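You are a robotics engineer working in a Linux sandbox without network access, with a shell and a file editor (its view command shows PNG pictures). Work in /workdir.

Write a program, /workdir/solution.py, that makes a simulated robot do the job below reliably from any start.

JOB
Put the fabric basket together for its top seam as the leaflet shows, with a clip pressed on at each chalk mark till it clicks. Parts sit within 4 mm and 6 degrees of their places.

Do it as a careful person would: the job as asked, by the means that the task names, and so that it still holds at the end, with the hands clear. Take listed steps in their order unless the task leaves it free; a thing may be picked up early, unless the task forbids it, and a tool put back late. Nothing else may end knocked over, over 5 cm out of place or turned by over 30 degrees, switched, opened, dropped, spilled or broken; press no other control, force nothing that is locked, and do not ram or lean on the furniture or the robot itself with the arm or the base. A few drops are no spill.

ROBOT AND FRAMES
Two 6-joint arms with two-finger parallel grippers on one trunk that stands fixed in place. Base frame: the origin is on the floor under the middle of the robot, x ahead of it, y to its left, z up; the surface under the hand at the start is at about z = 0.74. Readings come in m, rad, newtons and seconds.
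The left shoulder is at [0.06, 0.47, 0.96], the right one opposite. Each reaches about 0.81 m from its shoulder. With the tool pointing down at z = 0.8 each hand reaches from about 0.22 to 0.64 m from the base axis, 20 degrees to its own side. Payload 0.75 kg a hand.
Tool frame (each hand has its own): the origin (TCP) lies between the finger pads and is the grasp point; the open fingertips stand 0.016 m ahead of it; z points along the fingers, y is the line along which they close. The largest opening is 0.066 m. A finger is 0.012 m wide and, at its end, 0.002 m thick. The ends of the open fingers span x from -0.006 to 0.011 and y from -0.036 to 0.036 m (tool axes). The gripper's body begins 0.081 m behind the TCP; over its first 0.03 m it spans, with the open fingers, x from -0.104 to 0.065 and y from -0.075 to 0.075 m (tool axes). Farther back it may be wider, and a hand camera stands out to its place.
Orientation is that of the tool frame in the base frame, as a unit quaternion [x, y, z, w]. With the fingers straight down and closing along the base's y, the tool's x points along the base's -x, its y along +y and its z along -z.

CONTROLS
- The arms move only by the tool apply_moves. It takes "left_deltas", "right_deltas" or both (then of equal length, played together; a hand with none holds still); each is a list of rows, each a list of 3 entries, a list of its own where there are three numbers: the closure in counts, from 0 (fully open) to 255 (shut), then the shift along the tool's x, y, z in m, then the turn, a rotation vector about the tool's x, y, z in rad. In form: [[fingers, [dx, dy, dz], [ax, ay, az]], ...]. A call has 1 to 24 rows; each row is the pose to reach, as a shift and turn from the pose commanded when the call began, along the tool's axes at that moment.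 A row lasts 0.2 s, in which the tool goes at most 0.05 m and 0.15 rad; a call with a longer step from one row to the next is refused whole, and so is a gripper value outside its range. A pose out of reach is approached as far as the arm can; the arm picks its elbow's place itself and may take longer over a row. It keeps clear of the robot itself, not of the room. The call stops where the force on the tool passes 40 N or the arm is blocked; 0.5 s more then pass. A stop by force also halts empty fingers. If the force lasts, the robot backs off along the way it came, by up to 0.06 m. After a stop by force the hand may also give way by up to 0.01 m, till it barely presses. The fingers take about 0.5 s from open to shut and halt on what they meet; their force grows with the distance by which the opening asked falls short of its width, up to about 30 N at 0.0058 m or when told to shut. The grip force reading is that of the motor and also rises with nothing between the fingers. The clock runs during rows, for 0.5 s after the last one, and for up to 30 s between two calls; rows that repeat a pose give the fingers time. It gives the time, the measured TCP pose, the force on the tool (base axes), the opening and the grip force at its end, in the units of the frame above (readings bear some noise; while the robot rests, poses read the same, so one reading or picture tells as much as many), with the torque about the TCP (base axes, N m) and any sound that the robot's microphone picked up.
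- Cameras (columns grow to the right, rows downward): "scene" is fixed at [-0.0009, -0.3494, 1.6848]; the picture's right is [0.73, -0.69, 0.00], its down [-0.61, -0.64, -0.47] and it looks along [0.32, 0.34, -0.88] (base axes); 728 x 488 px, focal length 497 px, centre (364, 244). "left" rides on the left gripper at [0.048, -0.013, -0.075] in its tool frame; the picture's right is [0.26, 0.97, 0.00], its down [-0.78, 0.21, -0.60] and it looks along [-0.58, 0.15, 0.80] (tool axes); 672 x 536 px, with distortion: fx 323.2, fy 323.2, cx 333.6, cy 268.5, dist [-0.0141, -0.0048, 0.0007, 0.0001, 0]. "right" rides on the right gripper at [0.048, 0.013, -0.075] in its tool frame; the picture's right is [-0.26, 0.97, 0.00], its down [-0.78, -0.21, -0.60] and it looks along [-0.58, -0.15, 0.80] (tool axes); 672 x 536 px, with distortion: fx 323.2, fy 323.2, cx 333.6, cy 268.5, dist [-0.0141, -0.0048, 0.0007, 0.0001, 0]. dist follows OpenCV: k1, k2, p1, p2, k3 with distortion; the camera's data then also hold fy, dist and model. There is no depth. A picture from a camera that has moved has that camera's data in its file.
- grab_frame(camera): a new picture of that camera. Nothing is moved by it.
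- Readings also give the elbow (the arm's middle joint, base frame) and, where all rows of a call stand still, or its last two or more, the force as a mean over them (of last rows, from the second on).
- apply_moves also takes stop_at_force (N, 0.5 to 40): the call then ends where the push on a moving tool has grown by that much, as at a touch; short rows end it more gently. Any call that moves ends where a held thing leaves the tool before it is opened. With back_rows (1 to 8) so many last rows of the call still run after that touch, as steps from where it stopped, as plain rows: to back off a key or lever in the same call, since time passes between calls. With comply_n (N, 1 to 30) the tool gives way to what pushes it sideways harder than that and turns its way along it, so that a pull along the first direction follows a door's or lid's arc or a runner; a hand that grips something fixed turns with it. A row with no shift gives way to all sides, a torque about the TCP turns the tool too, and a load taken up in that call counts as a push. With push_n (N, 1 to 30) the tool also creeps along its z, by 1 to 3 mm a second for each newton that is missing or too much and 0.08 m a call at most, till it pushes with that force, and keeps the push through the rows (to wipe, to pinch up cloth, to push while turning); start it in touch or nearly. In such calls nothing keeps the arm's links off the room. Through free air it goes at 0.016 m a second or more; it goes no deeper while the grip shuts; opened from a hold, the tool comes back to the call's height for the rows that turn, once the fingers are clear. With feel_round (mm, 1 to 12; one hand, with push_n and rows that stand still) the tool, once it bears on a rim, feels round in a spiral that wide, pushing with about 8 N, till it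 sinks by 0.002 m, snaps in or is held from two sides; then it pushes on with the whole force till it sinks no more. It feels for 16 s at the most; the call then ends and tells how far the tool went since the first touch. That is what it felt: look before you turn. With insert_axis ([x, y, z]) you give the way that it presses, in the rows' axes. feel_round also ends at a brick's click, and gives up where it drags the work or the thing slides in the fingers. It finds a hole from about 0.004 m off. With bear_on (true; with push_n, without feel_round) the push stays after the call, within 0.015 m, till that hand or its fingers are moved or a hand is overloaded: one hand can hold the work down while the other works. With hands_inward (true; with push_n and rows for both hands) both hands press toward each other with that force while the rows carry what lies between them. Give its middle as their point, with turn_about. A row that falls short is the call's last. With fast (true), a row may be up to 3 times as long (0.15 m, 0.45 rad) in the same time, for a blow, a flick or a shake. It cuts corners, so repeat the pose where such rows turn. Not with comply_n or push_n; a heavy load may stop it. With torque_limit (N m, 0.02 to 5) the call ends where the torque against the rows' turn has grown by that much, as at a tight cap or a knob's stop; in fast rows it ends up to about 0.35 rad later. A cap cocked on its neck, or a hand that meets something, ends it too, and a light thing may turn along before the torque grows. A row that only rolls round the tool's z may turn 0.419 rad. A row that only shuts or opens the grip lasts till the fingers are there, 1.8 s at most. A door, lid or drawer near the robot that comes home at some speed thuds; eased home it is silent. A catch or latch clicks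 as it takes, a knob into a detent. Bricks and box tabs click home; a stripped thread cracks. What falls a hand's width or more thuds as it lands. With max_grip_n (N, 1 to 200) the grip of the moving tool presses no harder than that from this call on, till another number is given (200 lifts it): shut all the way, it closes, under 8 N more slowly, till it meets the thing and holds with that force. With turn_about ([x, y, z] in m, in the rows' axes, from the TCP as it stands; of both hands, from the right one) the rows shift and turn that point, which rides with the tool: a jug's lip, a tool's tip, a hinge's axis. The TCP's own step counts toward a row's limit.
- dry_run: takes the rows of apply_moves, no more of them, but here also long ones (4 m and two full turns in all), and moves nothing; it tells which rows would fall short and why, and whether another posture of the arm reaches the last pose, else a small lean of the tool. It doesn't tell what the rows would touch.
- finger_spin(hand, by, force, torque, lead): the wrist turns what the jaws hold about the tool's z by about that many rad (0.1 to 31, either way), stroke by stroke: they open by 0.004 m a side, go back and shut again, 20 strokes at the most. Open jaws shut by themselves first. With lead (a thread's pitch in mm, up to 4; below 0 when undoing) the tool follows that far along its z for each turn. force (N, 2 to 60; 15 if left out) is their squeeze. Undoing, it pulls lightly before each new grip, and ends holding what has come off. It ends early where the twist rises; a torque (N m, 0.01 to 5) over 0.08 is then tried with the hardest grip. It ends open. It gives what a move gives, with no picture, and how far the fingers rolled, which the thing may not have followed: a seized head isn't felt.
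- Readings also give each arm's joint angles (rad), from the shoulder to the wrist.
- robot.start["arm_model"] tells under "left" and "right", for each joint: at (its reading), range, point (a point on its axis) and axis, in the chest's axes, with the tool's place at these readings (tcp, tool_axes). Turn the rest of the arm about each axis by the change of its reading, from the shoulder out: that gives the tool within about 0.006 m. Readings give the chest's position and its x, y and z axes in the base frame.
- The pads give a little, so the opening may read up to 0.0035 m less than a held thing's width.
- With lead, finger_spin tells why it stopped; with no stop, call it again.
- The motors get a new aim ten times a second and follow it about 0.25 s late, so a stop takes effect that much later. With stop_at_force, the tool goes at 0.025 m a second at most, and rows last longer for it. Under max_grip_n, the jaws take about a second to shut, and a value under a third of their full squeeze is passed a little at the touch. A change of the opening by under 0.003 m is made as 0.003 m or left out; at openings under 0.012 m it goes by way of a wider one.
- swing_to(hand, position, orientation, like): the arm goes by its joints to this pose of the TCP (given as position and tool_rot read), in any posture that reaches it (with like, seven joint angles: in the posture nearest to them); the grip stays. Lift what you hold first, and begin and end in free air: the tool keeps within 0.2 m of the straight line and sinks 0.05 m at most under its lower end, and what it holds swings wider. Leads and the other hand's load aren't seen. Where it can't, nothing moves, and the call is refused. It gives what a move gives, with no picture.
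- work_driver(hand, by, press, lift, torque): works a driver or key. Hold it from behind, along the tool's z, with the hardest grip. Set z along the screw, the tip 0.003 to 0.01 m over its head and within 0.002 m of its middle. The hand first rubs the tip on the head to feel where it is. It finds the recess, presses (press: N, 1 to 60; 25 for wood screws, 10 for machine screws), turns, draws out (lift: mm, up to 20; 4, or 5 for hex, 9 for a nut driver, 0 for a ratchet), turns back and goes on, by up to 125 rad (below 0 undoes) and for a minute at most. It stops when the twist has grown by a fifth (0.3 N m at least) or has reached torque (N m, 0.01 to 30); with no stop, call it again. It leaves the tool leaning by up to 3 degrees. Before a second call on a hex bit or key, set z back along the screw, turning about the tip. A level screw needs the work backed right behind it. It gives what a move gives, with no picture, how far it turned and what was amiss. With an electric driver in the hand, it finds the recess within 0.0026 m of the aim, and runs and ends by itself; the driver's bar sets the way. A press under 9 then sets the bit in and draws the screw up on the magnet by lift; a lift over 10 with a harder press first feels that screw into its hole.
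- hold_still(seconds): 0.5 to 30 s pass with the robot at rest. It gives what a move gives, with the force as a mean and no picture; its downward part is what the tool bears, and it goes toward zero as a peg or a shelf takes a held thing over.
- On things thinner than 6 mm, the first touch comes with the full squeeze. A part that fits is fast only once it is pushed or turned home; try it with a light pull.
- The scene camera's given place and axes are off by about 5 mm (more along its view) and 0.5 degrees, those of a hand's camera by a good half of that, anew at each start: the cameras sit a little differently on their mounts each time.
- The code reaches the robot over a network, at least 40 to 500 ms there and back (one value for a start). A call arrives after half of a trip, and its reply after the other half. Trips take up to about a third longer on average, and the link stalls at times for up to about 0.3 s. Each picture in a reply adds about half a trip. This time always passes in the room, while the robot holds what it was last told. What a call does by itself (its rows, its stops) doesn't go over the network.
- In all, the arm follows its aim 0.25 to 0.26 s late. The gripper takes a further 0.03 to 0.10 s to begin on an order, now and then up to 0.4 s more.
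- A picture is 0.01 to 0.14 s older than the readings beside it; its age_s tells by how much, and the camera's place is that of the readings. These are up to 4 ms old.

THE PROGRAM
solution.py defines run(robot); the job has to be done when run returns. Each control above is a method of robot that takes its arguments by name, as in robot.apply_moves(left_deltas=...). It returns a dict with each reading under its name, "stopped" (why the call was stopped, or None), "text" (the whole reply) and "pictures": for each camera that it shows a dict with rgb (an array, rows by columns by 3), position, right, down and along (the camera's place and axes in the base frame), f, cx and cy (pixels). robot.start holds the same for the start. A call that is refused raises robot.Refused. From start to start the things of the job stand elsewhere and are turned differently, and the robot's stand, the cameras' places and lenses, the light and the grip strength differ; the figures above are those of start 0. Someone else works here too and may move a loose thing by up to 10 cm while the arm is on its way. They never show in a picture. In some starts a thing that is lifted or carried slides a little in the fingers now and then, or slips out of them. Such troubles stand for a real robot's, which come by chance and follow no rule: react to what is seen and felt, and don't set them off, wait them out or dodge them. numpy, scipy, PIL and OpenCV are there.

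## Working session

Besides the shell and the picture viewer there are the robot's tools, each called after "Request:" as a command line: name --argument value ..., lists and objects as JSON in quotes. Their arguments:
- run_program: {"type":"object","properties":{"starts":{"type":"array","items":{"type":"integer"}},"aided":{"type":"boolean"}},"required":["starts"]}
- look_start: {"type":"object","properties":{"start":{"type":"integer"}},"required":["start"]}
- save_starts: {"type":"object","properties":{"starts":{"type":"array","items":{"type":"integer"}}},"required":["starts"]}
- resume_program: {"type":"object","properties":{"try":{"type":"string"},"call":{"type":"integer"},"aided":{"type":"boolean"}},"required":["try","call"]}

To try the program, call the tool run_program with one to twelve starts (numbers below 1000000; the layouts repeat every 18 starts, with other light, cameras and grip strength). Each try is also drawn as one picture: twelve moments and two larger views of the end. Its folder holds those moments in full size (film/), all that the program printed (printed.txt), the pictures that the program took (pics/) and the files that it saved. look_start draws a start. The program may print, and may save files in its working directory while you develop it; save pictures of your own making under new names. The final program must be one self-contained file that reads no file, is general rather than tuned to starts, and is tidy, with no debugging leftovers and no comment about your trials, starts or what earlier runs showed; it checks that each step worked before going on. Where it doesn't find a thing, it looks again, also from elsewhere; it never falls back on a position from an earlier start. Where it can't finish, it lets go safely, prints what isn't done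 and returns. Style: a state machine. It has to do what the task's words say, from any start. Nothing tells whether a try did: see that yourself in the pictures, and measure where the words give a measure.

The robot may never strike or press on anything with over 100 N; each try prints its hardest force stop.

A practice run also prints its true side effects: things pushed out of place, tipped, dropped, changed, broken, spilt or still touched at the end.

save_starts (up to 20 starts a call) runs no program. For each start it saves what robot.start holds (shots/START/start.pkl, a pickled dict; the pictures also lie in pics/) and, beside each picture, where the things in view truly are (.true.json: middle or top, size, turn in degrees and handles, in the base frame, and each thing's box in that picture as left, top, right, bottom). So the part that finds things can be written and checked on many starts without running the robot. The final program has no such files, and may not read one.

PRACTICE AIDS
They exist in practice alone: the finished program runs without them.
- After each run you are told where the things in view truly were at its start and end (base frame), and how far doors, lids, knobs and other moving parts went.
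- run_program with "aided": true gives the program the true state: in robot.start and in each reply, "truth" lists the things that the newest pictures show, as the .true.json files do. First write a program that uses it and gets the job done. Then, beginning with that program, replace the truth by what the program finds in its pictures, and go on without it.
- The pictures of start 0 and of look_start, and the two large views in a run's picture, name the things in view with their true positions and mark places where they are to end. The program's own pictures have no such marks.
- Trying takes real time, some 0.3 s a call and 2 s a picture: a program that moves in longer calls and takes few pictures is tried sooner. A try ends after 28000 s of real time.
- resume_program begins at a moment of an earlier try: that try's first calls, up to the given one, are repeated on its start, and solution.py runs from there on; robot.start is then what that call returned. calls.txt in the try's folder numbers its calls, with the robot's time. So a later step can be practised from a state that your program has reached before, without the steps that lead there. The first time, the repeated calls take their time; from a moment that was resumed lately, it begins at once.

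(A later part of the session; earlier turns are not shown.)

```bash
cd /workdir && cat src/b_vision.py
```

```text
# ---------------------------------------------------------------- pictures

BLEACH, NEUTRAL = 0.7, 1.0


def ramp(x, low, high):
    return np.clip((x - low) / (high - low), 0, 1)


class Shot:
    """A picture with its camera model and soft colour classes."""

    def __init__(self, picture, camera=None, balance=(1, 1, 1)):
        self.rgb = picture['rgb'] * np.array(balance, np.float32)
        self.h, self.w = self.rgb.shape[:2]
        u, _, v = np.linalg.svd(np.column_stack([picture[k] for k in ('right', 'down', 'along')]))
        self.camera = camera or Pose(picture['position'], u @ v)
        self.f = np.array([picture['f'], picture.get('fy', picture['f'])])
        self.c = np.array([picture['cx'], picture['cy']]) - 0.5
        self.dist = np.array(picture.get('dist', np.zeros(5)), float)
        self.free = np.ones((self.h, self.w), np.float32)
        self.maps = {}

    def distort(self, x):
        k1, k2, p1, p2, k3 = self.dist
        a, b = x[..., 0], x[..., 1]
        r2 = np.minimum(a * a + b * b, 4.0)
        k = 1 + r2 * (k1 + r2 * (k2 + r2 * k3))
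        return np.stack([a * k + 2 * p1 * a * b + p2 * (r2 + 2 * a * a),
                         b * k + p1 * (r2 + 2 * b * b) + 2 * p2 * a * b], -1)

    def project(self, points):
        x = (points - self.camera.p) @ self.camera.R
        return self.distort(x[..., :2] / np.maximum(x[..., 2:], 1e-3)) * self.f + self.c

    def rays(self, pixels):
        seen = (np.asarray(pixels, float) - self.c) / self.f
        x = seen.copy()
        for _ in range(4):
            x += seen - self.distort(x)
        return unit(np.concatenate([x, np.ones_like(x[..., :1])], -1) @ self.camera.R.T)

    def on_level(self, pixels, z):
        d = self.rays(pixels)
        return self.camera.p + d * (z - self.camera.p[2]) / np.minimum(d[..., 2:], -1e-3)

    def sample(self, image, pixels):
        at = np.asarray(pixels, np.float32)
        rows = at.reshape(-1, at.shape[-2] if at.ndim > 2 else 1, 2)
        got = cv2.remap(image, rows, None, cv2.INTER_LINEAR, borderMode=cv2.BORDER_CONSTANT)
        return got.reshape(at.shape[:-1] + image.shape[2:])

    def uncovered(self, things):
        """The part of the picture that neither the fingers nor some things hide."""
        free = self.free.copy()
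        for model, pose in things:
            for at in np.clip(self.project(pose(model.corners)), -2000, 2000):
                cv2.fillConvexPoly(free, cv2.convexHull(np.round(at).astype(np.int32)), 0)
        return free

    def colour(self, name):
        if name not in self.maps:
            r, g, b = cv2.split(cv2.GaussianBlur(self.rgb, (0, 0), 0.7))
            top = np.maximum(np.maximum(r, g), b) + 8
            if name == 'red':
                m = ramp((r - g) / top, 0.16, 0.3) * ramp((g - b) / np.maximum(r - b, 1), 0.5, 0.3)
            elif name == 'deep red':
                m = self.colour('red') * ramp((r - g) / top, 0.15, 0.45)
            elif name == 'bleached':
                m = ramp(b, 140, 180) * ramp(r - b, 0, 20)
            elif name == 'sunlit red':
                m = np.maximum(self.colour('deep red'), NEUTRAL * self.colour('bleached'))
            elif name == 'lit red':
                m = (r - g / 2) / 70
            elif name == 'pink':
                m = ramp((r + b - 2 * g) / top, -0.02, 0.2)
            elif name == 'green':
                m = ramp((g - r) / top, 0.02, 0.2) * ramp((g - b) / top, 0.06, 0.17)
            elif name == 'glare':
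                m = ramp(np.minimum(r, b), 130, 190) * ramp((np.minimum(g, b) - r) / top, -0.08, -0.02)
            elif name == 'stripes':
                level = np.log(r + 15)
                slope = np.hypot(cv2.Sobel(level, -1, 1, 0), cv2.Sobel(level, -1, 0, 1))
                busy = cv2.medianBlur(np.clip(400 * slope, 0, 255).astype(np.uint8), 11)
                m = ramp(busy, 32.0, 70.0) * ramp(cv2.GaussianBlur((r - b) / top, (0, 0), 2), 0.27, 0.17)
            elif name == 'felt':
                m = ramp((r - b) / top, 0.2, 0.05) * ramp(g / np.percentile(g[self.free > 0], 70), 0.85, 0.65)
            elif name == 'cool':
                m = ramp((r - g) / top, 0.4, 0.0)
            elif name == 'warm':
                m = ramp((r - b) / top, 0.0, 0.4)
            elif name == 'light':
                m = np.log(g + 12) / 1.2
            self.maps[name] = m.astype(np.float32)
        return self.maps[name]


CORNERS = np.array([[x, y, z] for x in (-0.5, 0.5) for y in (-0.5, 0.5) for z in (0, 1)])
BOX_EDGES = np.array([(a, b) for a in range(8) for b in range(a) if a ^ b in (1, 2, 4)])


class Model:
    """A rigid thing made of blocks (given in mm), with the outline samples that a camera may see of it."""

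    def __init__(self, spacing=4.0):
        self.spacing = spacing
        self.blocks, self.rows = [], []

    def block(self, low, high, kind, rounding=0.0, outline='xyz', margin=0.0, spacing=None, place=Pose()):
        low, high, r = np.minimum(low, high), np.maximum(low, high), rounding
        self.blocks.append((place((low + high) / 2) / 1000, (high - low) / 2000, place.R, kind))
        for axis in ['xyz'.index(a) for a in outline]:
            i, j = (axis + 1) % 3, (axis + 2) % 3
            for si in (-1, 1):
                for sj in (-1, 1):
                    a = np.zeros(3)
                    a[i] = high[i] - r if si > 0 else low[i] + r
                    a[j] = high[j] - r if sj > 0 else low[j] + r
                    b = a.copy()
                    a[axis], b[axis] = low[axis] + r + margin, high[axis] - r - margin
                    self.edge(place(a), place(b), si * place.R[:, i], sj * place.R[:, j], r, kind, spacing)
        return self

    def edge(self, a, b, n1, n2, r, kind, spacing=None):
        """An edge between faces with the normals n1 and n2, rounded with radius r about a-b."""
        a, b = np.array(a, float), np.array(b, float)
        n = max(1, int(round(np.linalg.norm(b - a) / (spacing or self.spacing))))
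        for s in (np.arange(n) + 0.5) / n:
            self.rows.append(((a + s * (b - a)) / 1000, unit(b - a), n1, n2, r / 1000, kind))

    def done(self):
        self.P, self.T, self.N1, self.N2, self.r, self.of = (np.array(c) for c in zip(*self.rows))
        self.middle, self.half, self.axes, self.kind = (np.array(c) for c in zip(*self.blocks))
        spans = (2 * CORNERS - [0, 0, 1]) * self.half[:, None]
        self.corners = self.middle[:, None] + spans @ self.axes.transpose(0, 2, 1)
        self.bounds = np.array([self.corners.min((0, 1)), self.corners.max((0, 1))])
        return self

    def hit(self, origin, d):
        """Distance to, and kind of, the first block along each ray."""
        start = np.einsum('bi,bij->bj', origin - self.middle, self.axes)
        way = (d @ self.axes).transpose(1, 0, 2)
        inv = 1 / np.where(np.abs(way) < 1e-9, 1e-9, way)
        t1, t2 = (-self.half - start) * inv, (self.half - start) * inv
        near, far = np.minimum(t1, t2).max(2), np.maximum(t1, t2).min(2)
        near = np.where((near < far) & (near > 0), near, np.inf)
        first = near.argmin(1)
        depth = near[np.arange(len(d)), first]
        return depth, np.where(np.isfinite(depth), self.kind[first], '')

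    def depth_in(self, points):
        """How deep each point lies in the model; outside, minus its distance."""
        d = np.abs(((points[None] - self.middle[:, None]) @ self.axes)) - self.half[:, None]
        return -(np.linalg.norm(np.maximum(d, 0), axis=2) + np.minimum(d.max(2), 0)).min(0)


# What tells the inner side of an outline from its outer side: a colour class and its sign.
CONTRAST = {('red', ''): ('red', 1), ('red', 'cloth'): ('cool', -1), ('red', 'gap'): ('light', 1),
            ('chalk', 'red'): ('cool', 1), ('chalk', 'rim'): ('cool', 1), ('rim', ''): ('lit red', 1),
            ('cloth', ''): (None, 0), ('cloth', 'red'): ('cool', 1),
            ('cloth', 'gap'): ('light', 1), ('tab', 'red'): ('cool', 1), ('green', ''): ('green', 1),
            ('card', ''): (None, 0), ('card', 'red'): ('cool', 1), ('card', 'wood'): ('warm', -1),
            ('card', 'gap'): ('light', 1), ('card', 'felt'): ('light', 1),
            ('strap', ''): ('pink', 1), ('strap', 'red'): (None, 0),
            ('wood', 'felt'): ('warm', 1), ('felt', 'wood'): ('warm', -1)}


def outline(shot, model, pose, others=()):
    """The visible outline samples: model points, picture places, outward normals, contrasts."""
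    eye = pose.inv()(shot.camera.p)
    view = unit(model.P - eye)
    rim = (view * model.N1).sum(1) * (view * model.N2).sum(1) < 0
    T, r, of = model.T[rim], model.r[rim], model.of[rim]
    out = unit(np.cross(T, view[rim]))
    out *= np.sign((out * (model.N1 + model.N2)[rim]).sum(1))[:, None]
    P = model.P[rim] + r[:, None] * out
    if len(P) == 0:
        return P, P[:, :2], P[:, :2], []
    at = shot.project(pose(P))
    along = shot.project(pose(P + 0.001 * T)) - at
    normal = unit(along[:, ::-1] * [1, -1])
    normal *= np.sign((normal * (shot.project(pose(P + 0.001 * out)) - at)).sum(1))[:, None]
    depth = np.linalg.norm(P - eye, axis=1)
    keep = (shot.sample(shot.free, at) > 0.99) & (np.linalg.norm(along, axis=1) > 0.05 / depth)
    keep &= (pose(P) - shot.camera.p) @ shot.camera.R[:, 2] > 0.02
    P, of, at, normal, depth, out, r = (x[keep] for x in (P, of, at, normal, depth, out, r))
    sides = []
    for offset in (-0.0003 + 0 * r, 0.0004 + 0.42 * r + 0.002 * depth):
        rays = unit(pose(P + offset[:, None] * out) - shot.camera.p)
        best, kind = np.full(len(P), np.inf), np.full(len(P), '', 'U8')
        for thing, place in ((model, pose),) + tuple(others):
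            t, k = thing.hit(place.inv()(shot.camera.p), rays @ place.R)
            kind, best = np.where(t < best, k, kind), np.minimum(t, best)
        sides.append((best, kind))
    (near, inner), (beside, outer) = sides
    rules = [CONTRAST.get((a, b), CONTRAST.get((a, '')) if a != b else None) for a, b in zip(of, outer)]
    keep = (inner == of) & (near > depth - 0.02) & (beside > depth - 0.004)
    keep &= np.array([x is not None for x in rules], bool)
    return P[keep], at[keep], normal[keep], [x for x, k in zip(rules, keep) if k]


def edge_scores(shot, at, normal, rules, reach):
    """Along each sample's normal, in half pixels: the offsets, how well an edge fits there, and the colours."""
    s = np.arange(-reach - 3, reach + 3.25, 0.5)
    tangent = normal[:, ::-1] * [1, -1]
    lines = [at[:, None] + s[None, :, None] * normal[:, None] + k * tangent[:, None] for k in (-1, 0, 1)]
    rgb = sum(shot.sample(shot.rgb, x) for x in lines) / 3
    a, b = rgb[:, 5:-7], rgb[:, 7:-5]
    change = np.linalg.norm(b - a, axis=2) / (0.5 * (a + b).max(2) + 25)
    score = np.tanh(4 * change) + 0.3 * np.minimum(change, 1)

    def fall(name, rows):
        m = sum(shot.sample(shot.colour(name), x[rows]) for x in lines) / 3
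        return (m[:, 2:-10] + m[:, 4:-8] - m[:, 8:-4] - m[:, 10:-2]) / 2

    for name in {r[0] for r in rules} - {None}:
        rows = np.array([r[0] == name for r in rules])
        drop = np.array([r[1] for r in rules])[rows, None] * fall(name, rows)
        if name == 'red':
            drop += BLEACH * np.maximum(fall('bleached', rows), 0)
        score[rows] = score[rows] * 0.6 * ramp(drop, -0.15, 0.3) + 0.5 * ramp(drop, 0, 0.9)
    return s[6:-6], score * (shot.sample(shot.free, lines[1])[:, 6:-6] > 0.99), rgb


def find_edges(shot, at, normal, rules, reach):
    """For each sample, the offset of the best edge along its normal, and how clear that edge is."""
    s, score, rgb = edge_scores(shot, at, normal, rules, reach)
    best = (score * np.exp(-0.5 * (s / (1.2 * reach)) ** 2)).argmax(1)
    rows = np.arange(len(at))
    clear = score[rows, best] * (best > 0) * (best < len(s) - 1)
    window = rgb[rows[:, None], best[:, None] + np.arange(13)]
    across = unit(window[:, 9:12].mean(1) - window[:, 1:4].mean(1))
    slope = np.maximum((np.diff(window, axis=1) * across[:, None]).sum(2), 0) ** 2 + 1e-6
    place = (np.arange(12) - 5.5) / 2
    offset = np.zeros(len(at))
    for _ in range(3):
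        weight = slope * np.exp(-0.5 * ((place - offset[:, None]) / 1.3) ** 2)
        offset = (weight * place).sum(1) / weight.sum(1)
    return s[best] + offset, clear


def best_shift(s, score, J, middle, spread):
    """The small move that puts the most samples on edges at once, by a narrowing random search."""
    chance = np.random.default_rng(0)
    cover = np.linalg.inv(J.T @ J / len(J) / (0.4 * s[-1]) ** 2 + np.diag(spread ** -2))
    x, rows = np.zeros(6), np.arange(len(J))
    for _ in range(9):
        tries = x + chance.standard_normal((500, 6)) @ np.linalg.cholesky(cover).T
        tries[0] = x
        blur = np.clip(0.35 * np.sqrt(((J @ cover) * J).sum(1).mean()), 0.5, 4)
        wide = cv2.dilate(score, np.ones((1, 2 * int(blur) + 1)))
        soft = np.pad(cv2.GaussianBlur(wide, (0, 1), blur, sigmaY=0.1), ((0, 0), (1, 1)))
        cells = np.clip(np.round(2 * (tries @ J.T - s[0])).astype(int) + 1, 0, len(s) + 1)
        merit = 0.6 * soft[rows, cells].sum(1) - 0.5 * (((tries - middle) / spread) ** 2).sum(1)
        elite = tries[np.argsort(-merit)[:20]]
        x = 0.5 * (elite[0] + elite.mean(0))
        cover = 0.2 * cover + 0.8 * (elite - x).T @ (elite - x) / len(elite)
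    return x


class Fit:
    """A fitted pose, with the share and number of the outline samples that lie on edges."""

    def __init__(self, pose, share=0.0, count=0):
        self.pose, self.share, self.count = pose, share, count

    def merit(self, penalty=2.0):
        """The samples that lie on edges, less a multiple of those that don't."""
        return self.count * (1 + penalty - penalty / self.share) if self.count else -np.inf


def fit_outline(shot, model, pose, spread, reaches=(14, 6), others=(), anchor=None, pivot=(0, 0, 0)):
    """Moves a model until its outline lies on the picture's edges.

    spread: how far it may plausibly lie from the anchor, along (m) and about (rad) its own axes at the pivot.
    reaches: the widths (pixels) of the searches before the fine fit.
    """
    centre, spread = Pose(pivot), np.array(spread, float)
    anchor = (anchor or pose) * centre
    result = Fit(pose)

    def slopes():
        now = shot.project(pose(P))
        ways = list(np.eye(3)) + [np.cross(e, P - centre.p) for e in np.eye(3)]
        off = (pose * centre).inv() * anchor
        J = np.stack([((shot.project(pose(P + 1e-5 * d)) - now) * normal).sum(1) / 1e-5 for d in ways], 1)
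        return now, J, np.r_[off.p, turn_of(off.R)]

    for stage, reach in enumerate(tuple(reaches) + (2.5, 2)):
        P, at, normal, rules = outline(shot, model, pose, others)
        if len(P) < 8:
            return Fit(pose)
        if stage < len(reaches):
            s, score, _ = edge_scores(shot, at, normal, rules, reach)
            x = best_shift(s, score.astype(np.float32), *slopes()[1:], spread)
            pose = pose * centre * Pose(x[:3], turn(x[3:])) * centre.inv()
            continue
        offset, clear = find_edges(shot, at, normal, rules, reach)
        goal = at + offset[:, None] * normal
        trust = ramp(clear, 0.1, 0.5)
        for width in (2.0, 1.3, 0.9, 0.7):
            now, J, middle = slopes()
            miss = ((goal - now) * normal).sum(1)
            weight = trust / (1 + (miss / width) ** 2) ** 2 / (0.5 + width) ** 2
            x = np.linalg.solve(J.T @ (J * weight[:, None]) + np.diag(spread ** -2),
                                J.T @ (weight * miss) + middle / spread ** 2)
            pose = pose * centre * Pose(x[:3], turn(x[3:])) * centre.inv()
        good = (np.abs(miss) < 1.2) & (trust > 0.3)
        result = Fit(pose, good.mean(), int(good.sum()))
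        result.debug = (now, goal, good, P, miss, normal)  #D
    return result


def box_sums(shot, images, size, places, level):
    """Sums of quarter-size images over the silhouettes of an upright box at many places (x, y, yaw), in m2."""
    c = CORNERS * size
    cos, sin = np.cos(places[:, 2:]), np.sin(places[:, 2:])
    corners = np.stack([places[:, :1] + cos * c[:, 0] - sin * c[:, 1], places[:, 1:2] + sin * c[:, 0] + cos * c[:, 1],
                        level + c[:, 2] + 0 * cos], -1)
    depth = (corners - shot.camera.p) @ shot.camera.R[:, 2]
    at = (shot.project(corners) / 4).astype(np.float32)
    h, w = images[0].shape
    top, bottom = np.clip(at[..., 1].min(1), 0, h - 0.01), np.clip(at[..., 1].max(1), 0, h - 0.01)
    rows = top[:, None] + (bottom - top)[:, None] * np.linspace(0.04, 0.96, 12, dtype=np.float32)
    a, b = at[:, BOX_EDGES[:, 0], None], at[:, BOX_EDGES[:, 1], None]
    t = (rows[:, None] - a[..., 1]) / (b[..., 1] - a[..., 1] + 1e-4)
    x, crossed = a[..., 0] + t * (b[..., 0] - a[..., 0]), (t >= 0) & (t <= 1)
    left = np.clip(np.where(crossed, x, w).min(1), 0, w).round().astype(int)
    right = np.maximum(np.clip(np.where(crossed, x, 0).max(1), 0, w).round().astype(int), left)
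    scale = (bottom - top) * (4 * depth.mean(1) / shot.f[0]) ** 2 * (depth.min(1) > 0.03)
    totals = [np.pad(image.cumsum(1), ((0, 0), (1, 0))) for image in images]
    return [(total[rows.astype(int), right] - total[rows.astype(int), left]).mean(1) * scale for total in totals]


def search_box(shot, colour, size, level, around, reach=0.22, count=3):
    """The likeliest places of an upright box of some colour, within reach of a point."""
    size, halo = np.array(size), np.array([0.04, 0.04, 0.03])
    images = [cv2.resize(m, None, fx=0.25, fy=0.25, interpolation=cv2.INTER_AREA)
              for m in (shot.colour(colour) * shot.free, shot.free)]

    def merit(places):
        inside, area = box_sums(shot, images, size, places, level)
        wide, = box_sums(shot, images[:1], size + halo, places, level - 0.015)
        return inside - 0.4 * area - 0.5 * (wide - inside)

    def grid(xs, yaws):
        return np.stack(np.meshgrid(xs, xs, yaws), -1).reshape(-1, 3)

    places = grid(np.arange(-reach, reach + 0.01, 0.025), rad(np.arange(0, 180, 22.5))) + [around[0], around[1], 0]
    merits, found = merit(places), []
    for _ in range(count):
        best = places[merits.argmax()]
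        merits[(np.hypot(*(places - best)[:, :2].T) < 0.06) & (np.abs(wrap(places[:, 2] - best[2], np.pi)) < 0.6)] = -1
        for step in (0.008, 0.003):
            near = best + grid(np.arange(-2, 3) * step, np.arange(-2, 3) * step * 15)
            best = near[merit(near).argmax()]
        found.append(flat(best[0], best[1], level, best[2]))
    return found


class Patch:
    """A picture around a point, as evidence for a green thing: 1 for, -1 against, 0 where it may be hidden."""

    def __init__(self, shot, point, per_mm, others=()):
        self.shot, self.point, self.half = shot, point, int(50 * per_mm)
        self.reach = int(27 * per_mm)
        distance = np.linalg.norm(point - shot.camera.p)
        self.step = shot.f[0] / ((point - shot.camera.p) @ shot.camera.R[:, 2]) / 1000 / per_mm
        self.centre = shot.project(point)
        cells = np.arange(-self.half, self.half + 1)
        at = self.centre + self.step * np.stack(np.meshgrid(cells, cells), -1)
        self.green = shot.sample(shot.colour('green'), at)
        seen = shot.sample(shot.free, at) * (1 - 0.8 * shot.sample(shot.colour('glare'), at))
        rays = shot.rays(at[::3, ::3])
        for model, pose in others:
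            depth, _ = model.hit(pose.inv()(shot.camera.p), rays.reshape(-1, 3) @ pose.R)
            level = shot.camera.p[2] + depth * rays[..., 2].ravel()
            hidden = ((depth < distance + 0.004) & (level > point[2] - 0.012)).reshape(rays.shape[:2])
            seen = seen * (1 - cv2.resize(cv2.dilate(hidden.astype(np.float32), np.ones((2, 2))), seen.shape))
        self.evidence = (self.green - (1 - self.green) * seen).astype(np.float32)
        self.area = per_mm ** -2

    def silhouette(self, model, pose, half):
        mask = np.zeros((2 * half + 1,) * 2, np.uint8)
        for at in (self.shot.project(pose(model.corners)) - self.centre) / self.step + half:
            cv2.fillConvexPoly(mask, cv2.convexHull(np.round(8 * at).astype(np.int32)), 1, cv2.LINE_8, 3)
        return mask.astype(np.float32)

    def scores(self, model, poses, shifts, slack):
        """The evidence (mm2) inside the silhouette, for each pose and each shift of it; slack is in cells."""
        at = (self.shot.project(self.point + shifts) - self.centre) / self.step + self.half - self.reach
        masks = (self.silhouette(model, pose, self.reach) for pose in poses)
        sums = (cv2.matchTemplate(self.evidence, mask, cv2.TM_CCORR) for mask in masks)
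        return self.area * np.array([self.shot.sample(cv2.dilate(s, np.ones((2 * slack + 1,) * 2)), at) for s in sums])

    def overlap(self, model, pose):
        """The share of the silhouette and of the green just around it on which both agree."""
        mask = self.silhouette(model, pose, self.half)
        near = cv2.dilate(mask, np.ones((self.reach // 3,) * 2))
        both = (mask * self.green).sum()
        return both / ((mask * np.abs(self.evidence)).sum() + ((near - mask) * self.green).sum() + 30 / self.area)


def best_match(patches, model, poses, shifts, slack=0, bonus=0.0):
    """The pose, shifted, whose silhouettes agree best with all patches, and its number."""
    scores = sum(patch.scores(model, poses, shifts, slack) for patch in patches) + bonus
    i, j = np.unravel_index(scores.argmax(), scores.shape)
    return poses[i].shifted(shifts[j]), i


def lattice(reach, step, a=(1, 0, 0), b=(0, 1, 0)):
    s = np.arange(-reach, reach + step / 2, step)
    return (s[:, None, None] * a + s[None, :, None] * b).reshape(-1, 3)
```

```bash
cd /workdir && sed -n 1,480p src/g_job.py
```

```text
# ---------------------------------------------------------------- the job

PARKED = {'left': Pose([0.26, 0.42, 1.02], DOWN), 'right': Pose([0.28, -0.40, 1.02], DOWN)}
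STRETCHED = 0.38  # rad; with the elbow straighter than this, a straight move may bend it the wrong way
SHEET_PLAY = (0.002, 0.0004, 0.025, 0.008)
SHEET_TILT = 0.096
CLIP_VIEWS = ((-0.05, -0.2), (-0.07, 0.13), (-0.07, -0.05), (-0.18, -0.1), (-0.17, 0.2), (-0.17, -0.3),
              (0.0, 0.28), (0.06, -0.05), (0.05, -0.3))


class Part:
    """A big thing that is searched by its colour: its model, outer size, level and the least share of a good fit."""

    def __init__(self, name, model, colour, size, level, need):
        self.name, self.model, self.colour, self.size, self.level, self.need = name, model, colour, size, level, need


SHELL_PART = Part('shell', SHELL, 'deep red', (0.19, 0.14, 0.1), TABLE, 0.72)
LINED_PART = Part('shell', LINED, 'stripes', (0.19, 0.14, 0.1), TABLE, 0.6)
BASKET_PART = Part('shell', BASKET, 'deep red', (0.19, 0.14, 0.1), TABLE, 0.6)
LINING_PART = Part('lining', LINING, 'stripes', (0.18, 0.13, 0.096), MAT, 0.72)
PAD_PART = Part('pad', PAD, 'deep red', (0.167, 0.117, 0.004), MAT, 0.75)
RACK_PART = Part('rack', RACK, 'felt', (0.28, 0.28, 0.008), TABLE, 0.58)


def pinch(point, yaw, tilt):
    """A tool pose on an upright wall that runs along yaw; the camera is ahead and the fingers lean ahead by tilt."""
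    return Pose(point, rz(yaw) @ ry(-tilt) @ rz(np.pi) @ DOWN)


def wall_grips(half_x, half_y, z, tilts, ways=(90, -90), from_corner=1.0):
    """Grips on a box's walls, in their middle or at some distance from the corner ahead."""
    walls = zip(rad([0, 180, 90, 270]), (half_x, half_x, half_y, half_y), (half_y, half_y, half_x, half_x))
    return [pinch(rz(a) @ [r, np.sign(b) * max(0, half - from_corner), z], a + b, rad(t))
            for (a, r, half), t, b in product(walls, tilts, rad(ways))]


def upright(pose, level=None):
    return flat(*pose.p[:2], pose.p[2] if level is None else level, pose.yaw)


class Insert:
    """The lining or the pad: its grips, its level at home, and the shell before and after it went in.

    tops are points on it to push on; slack is how far too high they may seem.
    """

    def __init__(self, part, grips, home, before, after, tops, slack):
        self.name, self.part, self.grips, self.home = part.name, part, grips, home
        self.before, self.after, self.tops, self.slack = before, after, np.array(tops), slack


class Sheet:
    """A stiffener or handle: where it waits in the rack, and its wall and final level in the basket."""

    def __init__(self, name, model, length, height, slot, along, wall, level):
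        self.name, self.model, self.length, self.height = name, model, length, height
        self.wall, self.level = wall, level
        self.in_rack = flat(slot / 1000, along, 0.008, np.pi / 2)
        self.home = wall.shifted(0, 0, level)
        self.corner = Pose([length / 2, 0, 0])


def inserts():
    lining_grips = wall_grips(0.0873, 0.0623, 0.088, (0, 12, -12, 24, -24, 35), (-90,), 0.033)
    tab_grips = [pinch([0, 0, 0.03], a, rad(t)) for t in (0, 10, -10, 20, -20, 28, -28) for a in (0, np.pi)]
    ways = np.array([[1, 0, 0], [-1, 0, 0], [0, 1, 0], [0, -1, 0]])
    lining_tops, pad_tops = ways * [0.087, 0.062, 0] + 0.096 * UP, ways * [0.045, 0.025, 0] + 0.004 * UP
    return [Insert(LINING_PART, lining_grips, 0.004, SHELL_PART, LINED_PART, lining_tops, 0.0035),
            Insert(PAD_PART, tab_grips, 0.007, LINED_PART, BASKET_PART, pad_tops, 0.006)]


def sheets():
    sides = [flat(0, s * 0.06525, 0) for s in (1, -1)]
    ends = [flat(s * 0.09025, 0, 0, np.pi / 2) for s in (1, -1)]
    return ([Sheet('long stiffener', LONG_CARD, 0.154, 0.092, x, 0.062, w, 0.004) for x, w in zip(SLOTS[1:], sides)]
            + [Sheet('short stiffener', SHORT_CARD, 0.104, 0.058, x, -0.09, w, 0.004) for x, w in zip(SLOTS[1:], ends)]
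            + [Sheet('handle', HANDLE, 0.104, 0.104, SLOTS[0], y, w, 0.062) for y, w in zip((-0.072, 0.072), ends)])


class Scene:
    """What is known of the things on the table, and what is still to be done."""

    def __init__(self):
        self.place = {'shell': flat(0.45, 0.05, TABLE), 'lining': flat(0.5, 0.38, MAT),
                      'pad': flat(0.38, 0.38, MAT), 'rack': flat(0.44, -0.23, TABLE)}
        self.inserts, self.sheets = inserts(), sheets()
        self.seats = [flat(x / 1000, s * 0.0655, RIM - 0.019) for s in (-1, 1) for x in MARKS]
        self.fitted, self.spots, self.arms = [], [], []
        self.surveyed = self.on_bench = False

    @property
    def basket(self):
        return self.inserts[0].before if self.inserts else BASKET_PART

    def fittings(self, basket):
        return [(model, basket * pose) for model, pose in self.fitted]

    def waiting(self):
        return [(sheet.model, self.place['rack'] * sheet.in_rack) for sheet in self.sheets]

    def obstacles(self, arm, but=None):
        """The things that an arm has to keep clear of, without its load and the clip at the spot `but`."""
        rack, basket = self.place['rack'], self.place['shell']
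        things = [(RACK, rack), (MAT_BULK, flat(0.45, 0.38, TABLE)), PLATE]
        if arm.load not in (None, CLIP):
            things.append((STREWN_BULK, rack))
        things += [(HAND_BULK, other.now) for other in self.arms if other is not arm]
        things += self.waiting()[arm.load in (LONG_CARD, SHORT_CARD, HANDLE):]
        things += [(SPOT_BULK, flat(*p[:2], TABLE)) for p in self.spots if p is not but]
        if not self.surveyed:
            return things + [(MAT_BULK, flat(0.45, y, TABLE + 0.01)) for y in (-0.3, 0.05)]
        if arm.load is not BASKET:
            bulks = {HANDLE: HANDLE_BULK, CLIP: CLIP_BULK}
            things += [(BASKET_BULK, basket)] + [(bulks[m], pose) for m, pose in self.fittings(basket) if m in bulks]
        return things + [(SIDE_WALL, flat(*rack.p))]

    def undone(self):
        return [x.name for x in self.inserts + self.sheets] + ['clip'] * len(self.seats)


class Job:
    """The states of the job are the methods that return the name of the next state."""

    def __init__(self, robot):
        self.scene = Scene()
        self.left, self.right = self.scene.arms = [Arm(robot, side, self.scene) for side in ('left', 'right')]
        self.place = self.scene.place
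        self.source = self.target = self.bench = self.planned = self.hold = self.failed = None
        self.setbacks = self.effort = 0
        self.astray, self.skew, self.tried = False, Pose(), []

    # ------------------------------------------------------------ finding and grasping

    def locate(self, arm, part, distance=0.25, swing=0, slant=25, hidden=0.0):
        """Fits a standing part where it was last seen; else searches around, also from other sides.

        hidden: the share of its outline that something else may cover.
        """
        guess = upright(self.place[part.name], part.level)
        spread = (0.01, 0.01, 0.004, 0.015, 0.015, 0.06) if arm.calibrated else (0.02, 0.02, 0.015, 0.05, 0.05, 0.1)
        aim, far = guess.p, distance

        def fit_from(pose):
            others = self.scene.fittings(pose) if part is BASKET_PART else []
            others += [(a.load, a.now * a.held) for a in self.scene.arms if a.load]
            return fit_outline(shot, part.model, pose, spread, (25, 12, 5), others)

        for attempt in range(8):
            shot = arm.look_at(aim * [1, 1, 0] + [0, 0, part.level + part.size[2] / 2], far, swing, slant)
            fit = fit_from(guess)
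            if fit.share < part.need or fit.count <= 90:
                boxes = search_box(shot, part.colour, part.size, part.level, aim)
                starts = [p * flat(0, 0, 0, a) for p in boxes for a in (0, -0.15, 0.15)]
                period = np.pi / 2 if part is RACK_PART else np.pi
                starts = [flat(*p.p, guess.yaw + wrap(p.yaw - guess.yaw, period)) for p in starts]
                fit = max([fit] + [fit_from(p) for p in starts], key=lambda f: f.share * (f.count > 90))
            log('  locate', part.name, attempt, f'{fit.share:.2f}', fit.count, pp(fit.pose))  #D
            draw(shot, [fit], part.name)  #D
            if fit.share >= part.need * (1 - hidden) and fit.count > 90:
                guess, self.place[part.name] = upright(fit.pose, part.level), upright(fit.pose)
                if far == distance and np.linalg.norm((guess.p - aim)[:2]) < 0.04:
                    return shot, fit.pose
                aim, far = guess.p, distance
            else:
                swing += (50, -100)[attempt % 2]
                aim, far = guess.p + 0.08 * (attempt > 1) * rz(2.1 * attempt)[0], 0.38
        raise Setback(f'the {part.name} is not found')

    def calibrate(self, arm, part, views):
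        """Learns the arm's joint offsets from several views of one part."""
        name = len(arm.sightings)
        for distance, swing, slant in views:
            before = self.place[part.name]
            shot, pose = self.locate(arm, part, distance, swing, slant)
            if pose.apart(before)[0] > (0.012 if arm.calibrated else 0.035):
                name = len(arm.sightings)
            pose = arm.learn(shot, pose, part.level, part.size[2], name)
            self.place[part.name] = upright(pose, part.level)
            log('  learn', pp(pose), np.degrees(arm.offset))  #D

    def grasp(self, arm, model, pose, hold, thickness, rise=0.03, within=0.0008):
        """Centres the open hand on a part, closes it gently and checks the opening."""
        arm.arrive(pose * hold, (0, 0, 0), within, np.diag([0.5, 1, 0.45]) @ (pose * hold).R.T, rise, 4)
        self.source = arm.goal
        arm.close_on(thickness)
        held = arm.now.inv() * pose
        arm.load, arm.held = model, held.shifted(0, -held(hold.p)[1], 0)
        log('  grasp', pv(hold), pv(held * hold), arm.gap)  #D
        if not max(0.0006, thickness - 0.0035) < arm.gap < thickness + 0.002:
            arm.fingers(0.035)
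            raise Setback('the grip has missed')

    def pick_up(self, arm, part, pose, hold, thickness):
        """Goes over a big part, looks whether it still stands there and lifts it."""
        arm.fingers(0.036)
        arm.travel(arm.raised(pose * hold, (pose * hold).p[2] + 0.055))
        shot = arm.look()
        fit = fit_outline(shot, part.model, pose, (0.003, 0.003, 0.002, 0.008, 0.008, 0.02), (12, 5), pivot=hold.p)
        log('  before', f'{fit.share:.2f}', fit.count, pv(pose.inv() * fit.pose))  #D
        draw(shot, [fit], 'before')  #D
        if fit.share < 0.66:
            raise Setback(f'the {part.name} is no longer there')
        pose = upright(fit.pose)
        self.grasp(arm, part.model, pose.shifted(fit.pose(hold.p) - pose(hold.p)), hold, thickness)
        arm.rise(0.03)

    def see_held(self, arm, shot, play, need=0.0):
        """Refits the held part, and tells by how much it has swung in the fingers.

        play: how far it may have slid along and across the pads, turned between them and leant against them.
        need: a fit under this share is passed over; without it, the part has to be plain to see.
        """
        others = [(self.scene.basket.model, self.place['shell'])] * (arm.load is not BASKET)

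        def fit_with(wider, swing, reaches):
            spread = np.array([wider * play[0], play[1], wider * play[0], play[3], wider * play[2], play[3]])
            axes = arm.held.R.T ** 2
            return fit_outline(shot, arm.load, arm.now * Pose([0, 0, 0], ry(swing)) * arm.held,
                               np.r_[axes @ spread[:3], axes @ spread[3:]], reaches, others, pivot=arm.held.inv().p)

        fit = fit_with(1, 0, (14, 6))
        if fit.share < 0.72:
            wide = max((fit_with(3, a, (30, 12, 5)) for a in np.arange(-4, 5) * 0.09), key=lambda f: f.merit(0.5))
            fit = wide if wide.share > 0.75 and wide.merit(0.5) > fit.merit(0.5) + 10 else fit
        log('  in hand', f'{fit.share:.2f}', fit.count, pv((arm.now * arm.held).inv() * fit.pose))  #D
        draw(shot, [fit, Fit(self.place['shell'])], 'held')  #D
        if fit.share < need:
            return 0.0
        if fit.share < 0.62:
            raise Setback('the part does not hang in the hand as it should')
        swing = fit.pose.apart(arm.now * arm.held)[1]
        arm.held = arm.now.inv() * fit.pose
        return swing

    def basket_in(self, shot, arm):
        """Refits the basket in a picture from close above it."""
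        model, before = self.scene.basket.model, upright(self.place['shell'], TABLE)
        others = self.scene.fittings(before) + ([(arm.load, arm.now * arm.held)] if arm.load else [])
        fit = max((fit_outline(shot, model, before, (far, far, 0.002, 0.008, 0.008, 5 * far), reaches, others)
                   for far, reaches in ((0.0015, (4,)), (0.004, (10, 5)), (0.01, (26, 12, 5)))), key=Fit.merit)
        log('  basket', f'{fit.share:.2f}', fit.count, pv(before.inv() * fit.pose))  #D
        draw(shot, [fit], 'basket')  #D
        if fit.share < 0.4 or fit.count < 15:
            raise Astray('the basket is not where it was')
        self.place['shell'] = fit.pose
        return fit

    def let_sink(self, arm):
        """Lets go of a part that slides home by itself, and feels that it has left the fingers."""
        load, held = arm.load, arm.held
        arm.fingers(AJAR)
        arm.fingers(0)
        if arm.gap > 0.0006:
            arm.load, arm.held = load, held
            raise Blocked('it does not sink in')
        arm.fingers(AJAR)

    def withdraw(self, arm):
        arm.rise(0.05, 0.015)
        arm.fingers(OPEN)

    def park(self, arm):
        """A stretched arm is swung; if it stays stretched, its aim is called back before it is swung again."""
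        if arm.q[2] < STRETCHED:
            arm.swing(PARKED[arm.side])
        if arm.q[2] < STRETCHED:
            arm.swing(arm.now)
            arm.swing(PARKED[arm.side])
        if arm.goal.apart(PARKED[arm.side])[0] > 0.02:
            arm.travel(PARKED[arm.side])

    def next_step(self):
        scene, self.setbacks, self.effort, self.failed, self.tried = self.scene, 0, 0, None, []
        if scene.inserts:
            return 'take_insert'
        if not scene.on_bench:
            return 'find_clips'
        return 'take_sheet' if scene.sheets else 'take_clip' if scene.seats else 'finish'

    # ------------------------------------------------------------ states: lining and pad

    def survey(self):
        """Each arm learns its offsets; skew is what then remains between the right arm's view and the left one's."""
        self.park(self.left)
        self.calibrate(self.right, RACK_PART, ((0.33, -30, 25), (0.3, 50, 30), (0.3, -90, 25), (0.26, -10, 45)))
        by_right = upright(self.locate(self.right, SHELL_PART, 0.3)[1], TABLE)
        self.park(self.right)
        self.calibrate(self.left, SHELL_PART, ((0.3, 0, 30), (0.27, 60, 25), (0.27, -50, 25), (0.24, 20, 45)))
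        if (np.array(self.place['shell'].apart(by_right)) < [0.055, 0.1]).all():
            self.skew = self.place['shell'] * by_right.inv()
        self.scene.surveyed = True
        return self.next_step()

    def take_insert(self):
        arm, insert, shell = self.left, self.scene.inserts[0], self.place['shell']
        self.park(self.right)
        arm.fingers(OPEN)
        pose = upright(self.locate(arm, insert.part, 0.24)[1])

        def merit(option):
            start, end = pose * option[0], shell * option[1] * option[0]
            room = arm.leeway(start, start.shifted(0, 0, 0.06), end, end.shifted(0, 0, 0.125))
            return min(room, 0.2) - 0.003 * slope(start) + abs(option[0].p[1]) - 10 * (room < 0)

        hold, self.target = max(((h, f) for h in insert.grips for f in FLIPS), key=merit)
        self.pick_up(arm, insert.part, pose, hold, 0.0025 if insert.part is LINING_PART else 0.004)
        return 'put_insert'

    def lowest(self, tool, heights):
        """The first of some heights at which the fingers, shut or ajar, stay clear of the basket's walls."""
        walls = [(SHELL_BULK, self.place['shell'])]
        clear = (z for z in heights if all(clearance(tool(z), gap, walls) > 0.003 for gap in (0.003, AJAR)))
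        return next(clear, heights[-1])

    def over_shell(self, height, corner=np.zeros(3), inset=0.0, lean=0.0):
        """The tool pose for the held insert; a corner of it may be set in from the walls, with the rest leaning up."""
        sx, sy, _ = np.sign(corner)
        leaning = turn([-0.14 * sy * lean, 0.1 * sx * lean, 0])
        part = Pose(corner + [-sx * inset, -sy * inset, height], leaning) * Pose(-corner)
        return self.place['shell'] * self.target * part * self.left.held.inv()

    def see_mouth(self, shot):
        """Refits the shell under the held lining, starting from places at which more of its rim would show."""
        before, lining = upright(self.place['shell'], TABLE), [(LINING, self.left.now * self.left.held)]
        outward = np.sign(before.inv()(shot.camera.p)) * [1, 1, 0]
        spread = (0.008, 0.008, 0.002, 0.008, 0.008, 0.03)
        fit = max((fit_outline(shot, MOUTH, before * Pose(far * outward), spread, reaches, lining, before)
                   for far, reaches in ((0, (5,)), (0.004, (12, 5)), (0.008, (30, 12, 5)))), key=Fit.merit)
        log('  mouth', f'{fit.share:.2f}', fit.count, pv(before.inv() * fit.pose))  #D
        draw(shot, [fit], 'basket')  #D
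        if fit.share < 0.75 or fit.count < 12:
            raise Astray('the shell is not where it was')
        self.place['shell'] = fit.pose

    def put_insert(self):
        """Lines the part up over the shell, by the hand's camera."""
        arm, lining = self.left, self.scene.inserts[0].part is LINING_PART
        aside = (self.place['shell'] * self.target).R @ (np.sign((arm.held.inv() * arm.mount).p) * [-0.012, -0.012, 0])
        arm.travel(self.over_shell(0.125).shifted(aside * lining), 0.025)
        shot = arm.look()
        self.see_held(arm, shot, (0.002, 0.0006, 0.02, 0.015))
        if lining:
            self.see_mouth(shot)
        for _ in range(4):
            arm.arrive(self.over_shell(0.109), arm.held.p)
            shot = arm.look()
            if lining:
                self.see_held(arm, shot, (0.001, 0.0004, 0.01, 0.01), 0.75)
                self.see_mouth(shot)
            else:
                self.basket_in(shot, arm)
            miss = (self.place['shell'] * self.target).inv() * arm.now * arm.held
            log('   miss', pv(miss), (self.place['shell'] * self.target).R @ miss.p * 1000)  #D
            tell('shell', 'lining', 'pad')  #D
            if np.abs(miss.p[:2]).max() < (0.0015 if lining else 0.0025) and miss.apart(Pose())[1] < 0.014:
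                break
        return 'lower_lining' if lining else 'lower_pad'

    def lower_lining(self):
        """Once it is in the shell's mouth, the lining is held loosely, so that it can't jam."""
        arm = self.left
        arm.sink(self.over_shell(0.087))
        arm.sink(self.over_shell(0.072), step=0.003)
        arm.squeeze(2)
        height = self.lowest(self.over_shell, np.arange(0.006, 0.1, 0.001))
        with suppress(Blocked):
            arm.sink(self.over_shell(height), step=0.005, stop_at_force=14)
        arm.fingers(AJAR)
        self.withdraw(arm)
        return 'check_insert'

    def lower_pad(self):
        """The pad goes in by one corner, which slides up to the walls; then it is set level and lowered."""
        arm = self.left
        corner = max((np.array([x, y, 0]) for x, y in product((-0.0835, 0.0835), (-0.0585, 0.0585))),
                     key=lambda c: arm.leeway(self.over_shell(0.106, c, 0.004, 1)))
        arm.sink(self.over_shell(0.107, corner, 0.004, 1), self.over_shell(0.091, corner, 0.004, 1), step=0.003)
        arm.sink(self.over_shell(0.09, corner, -0.0045, 1), self.over_shell(0.087, corner, -0.0045),
                 self.over_shell(0.077), step=0.003)
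        if self.see_held(arm, arm.look(), (0.002, 0.0006, 0.02, 0.015), 0.75) > rad(4):
            raise Blocked('the pad has caught on the rim')
        height = self.lowest(self.over_shell, np.arange(0.009, 0.1, 0.001))
        with suppress(Blocked):
            arm.sink(self.over_shell(height), step=0.005, stop_at_force=14)
        arm.fingers(AJAR)
        arm.line(arm.raised(arm.goal, TABLE + 0.15), step=0.015)
        arm.fingers(OPEN)
        return 'check_insert'

    def tamp(self, pose, home, points):
        """Pushes the highest of some points on a part down to its place at home, with the nearer hand's fingers."""
        point = max(points, key=lambda p: pose(p)[2] - home(p)[2])
        lift = max(pose(point)[2], TABLE + RIM) - home(point)[2] + 0.02
        arm, other = sorted(self.scene.arms, key=lambda a: np.linalg.norm(home(point) - SHOULDER[a.side]))
        view = Pose() if arm is self.left or self.scene.on_bench else self.skew.inv()
        obstacles = [(SHELL_BULK, view * self.place['shell']), (SIDE_WALL, flat(*self.place['rack'].p))]
        tools = [view * pinch(home(point), home.yaw + rad(a), rad(t)) * Pose(-FINGERTIP)
                 for t in (0, 15, -15, 30, -30) for a in (45, 135, 225, 315)]
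        tool = max(tools, key=lambda t: min(arm.leeway(t, t.shifted(0, 0, lift)) / 50,
                                            clearance(t, 0, obstacles) + 0.004, 0.002))
        self.park(other)
        arm.fingers(0)
        arm.travel(arm.raised(tool, tool.p[2] + lift))
        with suppress(Blocked):
            arm.line(tool, step=0.004, stop_at_force=12)
        log('      tamp', arm.side, round(slope(tool)), (arm.now.p - tool.p) * 1000, arm.force)  #D
        arm.line(arm.raised(arm.goal, max(arm.goal.p[2] + 0.03, TABLE + 0.15)), step=0.015)
        arm.fingers(OPEN)

    def check_insert(self):
        arm, insert = self.left, self.scene.inserts[0]
        self.park(self.right)
        shot, shell = self.locate(arm, insert.after, 0.24, 40 * (self.setbacks % 3), 15, 0.4)
        home = shell.shifted(0, 0, insert.home)
        starts = [(0, 0.03, (10, 5))] + [(z, 0.1, (24, 10, 5)) for z in np.arange(0.01, 0.1, 0.015)]
        fit = max((fit_outline(shot, insert.part.model, home.shifted(0, 0, z), (0.002, 0.002, 0.005, lean, lean, 0.02),
                               reaches, [(insert.before.model, shell)]) for z, lean, reaches in starts), key=Fit.merit)
        log('  check', f'{fit.share:.2f}', fit.count, pv(home.inv() * fit.pose))  #D
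        draw(shot, [fit], 'check')  #D
        tell('shell', 'lining', 'pad')  #D
        if fit.share < 0.6:
            raise Setback(f'the {insert.name} is not seen in the shell')
        if (fit.pose(insert.tops) - home(insert.tops))[:, 2].max() > insert.slack + 0.001 * self.setbacks:
            self.tamp(fit.pose, home, insert.tops)
            raise Setback(f'the {insert.name} sat too high')
        self.scene.inserts.pop(0)
        return self.next_step()

    # ------------------------------------------------------------ states: the basket goes beside the rack

    def choose_bench(self):
        """Picks a place beside the rack from which all sheets are in reach.

        Clips that lie there are moved first, and so are those that a jolt might throw off the rack's front edge.
        """
        rack = self.place['rack']
        xs = np.arange(max(0.42, rack.p[0] - 0.07), 0.515, 0.005)
        benches = [flat(x, rack.p[1] - 0.262, TABLE) for x in xs]

        def in_way(bench):
            return [p for p in self.scene.spots if (np.abs(bench.inv()(p)[:2]) < [0.17, 0.097]).all()]

        def serves(bench):
            return all(self.sheet_plans(sheet, rack * sheet.in_rack, bench, 0.02) for sheet in self.scene.sheets)

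        liked = sorted(benches, key=lambda b: len(in_way(b)) + abs(b.p[0] - 0.45))
        self.bench = next(filter(serves, liked), benches[0])
        brink = [p for p in self.scene.spots if (np.abs(rack.inv()(p)[:2] + [0.143, 0]) < [0.007, 0.145]).all()]
        blocking = in_way(self.bench) + brink * (self.setbacks == 0 and self.effort < 20)
        log('  bench', pp(self.bench), np.array(blocking) * 1000)  #D
        self.scene.spots.sort(key=lambda p: not any(p is b for b in blocking))
        return 'take_clip' if blocking else 'take_basket'

    def take_basket(self):
        arm = self.right
        arm.fingers(OPEN)
        basket = upright(self.locate(arm, BASKET_PART, 0.25, slant=40)[1])
        wall = [(SIDE_WALL, flat(*self.place['rack'].p))]

        def merit(option):
            start, end = basket * option[0], self.bench * option[1] * option[0]
            room = arm.leeway(start, start.shifted(0, 0, 0.06), end, end.shifted(0, 0, 0.135))
            return min(room, 0.2) - 0.003 * slope(start) - 10 * (room < 0 or clearance(end, 0.04, wall) < 0.01)

        grips = wall_grips(0.0905, 0.0655, 0.09, (0, 12, -12, 20, -20, 28, -28, 35, -35, 42, -42))
        hold, self.target = max(((h, f) for h in grips for f in FLIPS), key=merit)
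        self.pick_up(arm, BASKET_PART, basket, hold, 0.009)
        return 'put_basket'

    def put_basket(self):
        arm, target = self.right, self.bench * self.target
        arm.travel(target.shifted(0, 0, 0.03) * arm.held.inv(), 0.025)
        self.see_held(arm, arm.look(), (0.003, 0.002, 0.05, 0.008), 0.9)
        with suppress(Blocked):
            arm.line(target.shifted(0, 0, -0.002) * arm.held.inv(), step=0.003, stop_at_force=14)
        log('      down', ((arm.now * arm.held).p - target.p) * 1000, arm.force)  #D
        if not arm.holding or (arm.now * arm.held).p[2] > TABLE + 0.015:
```

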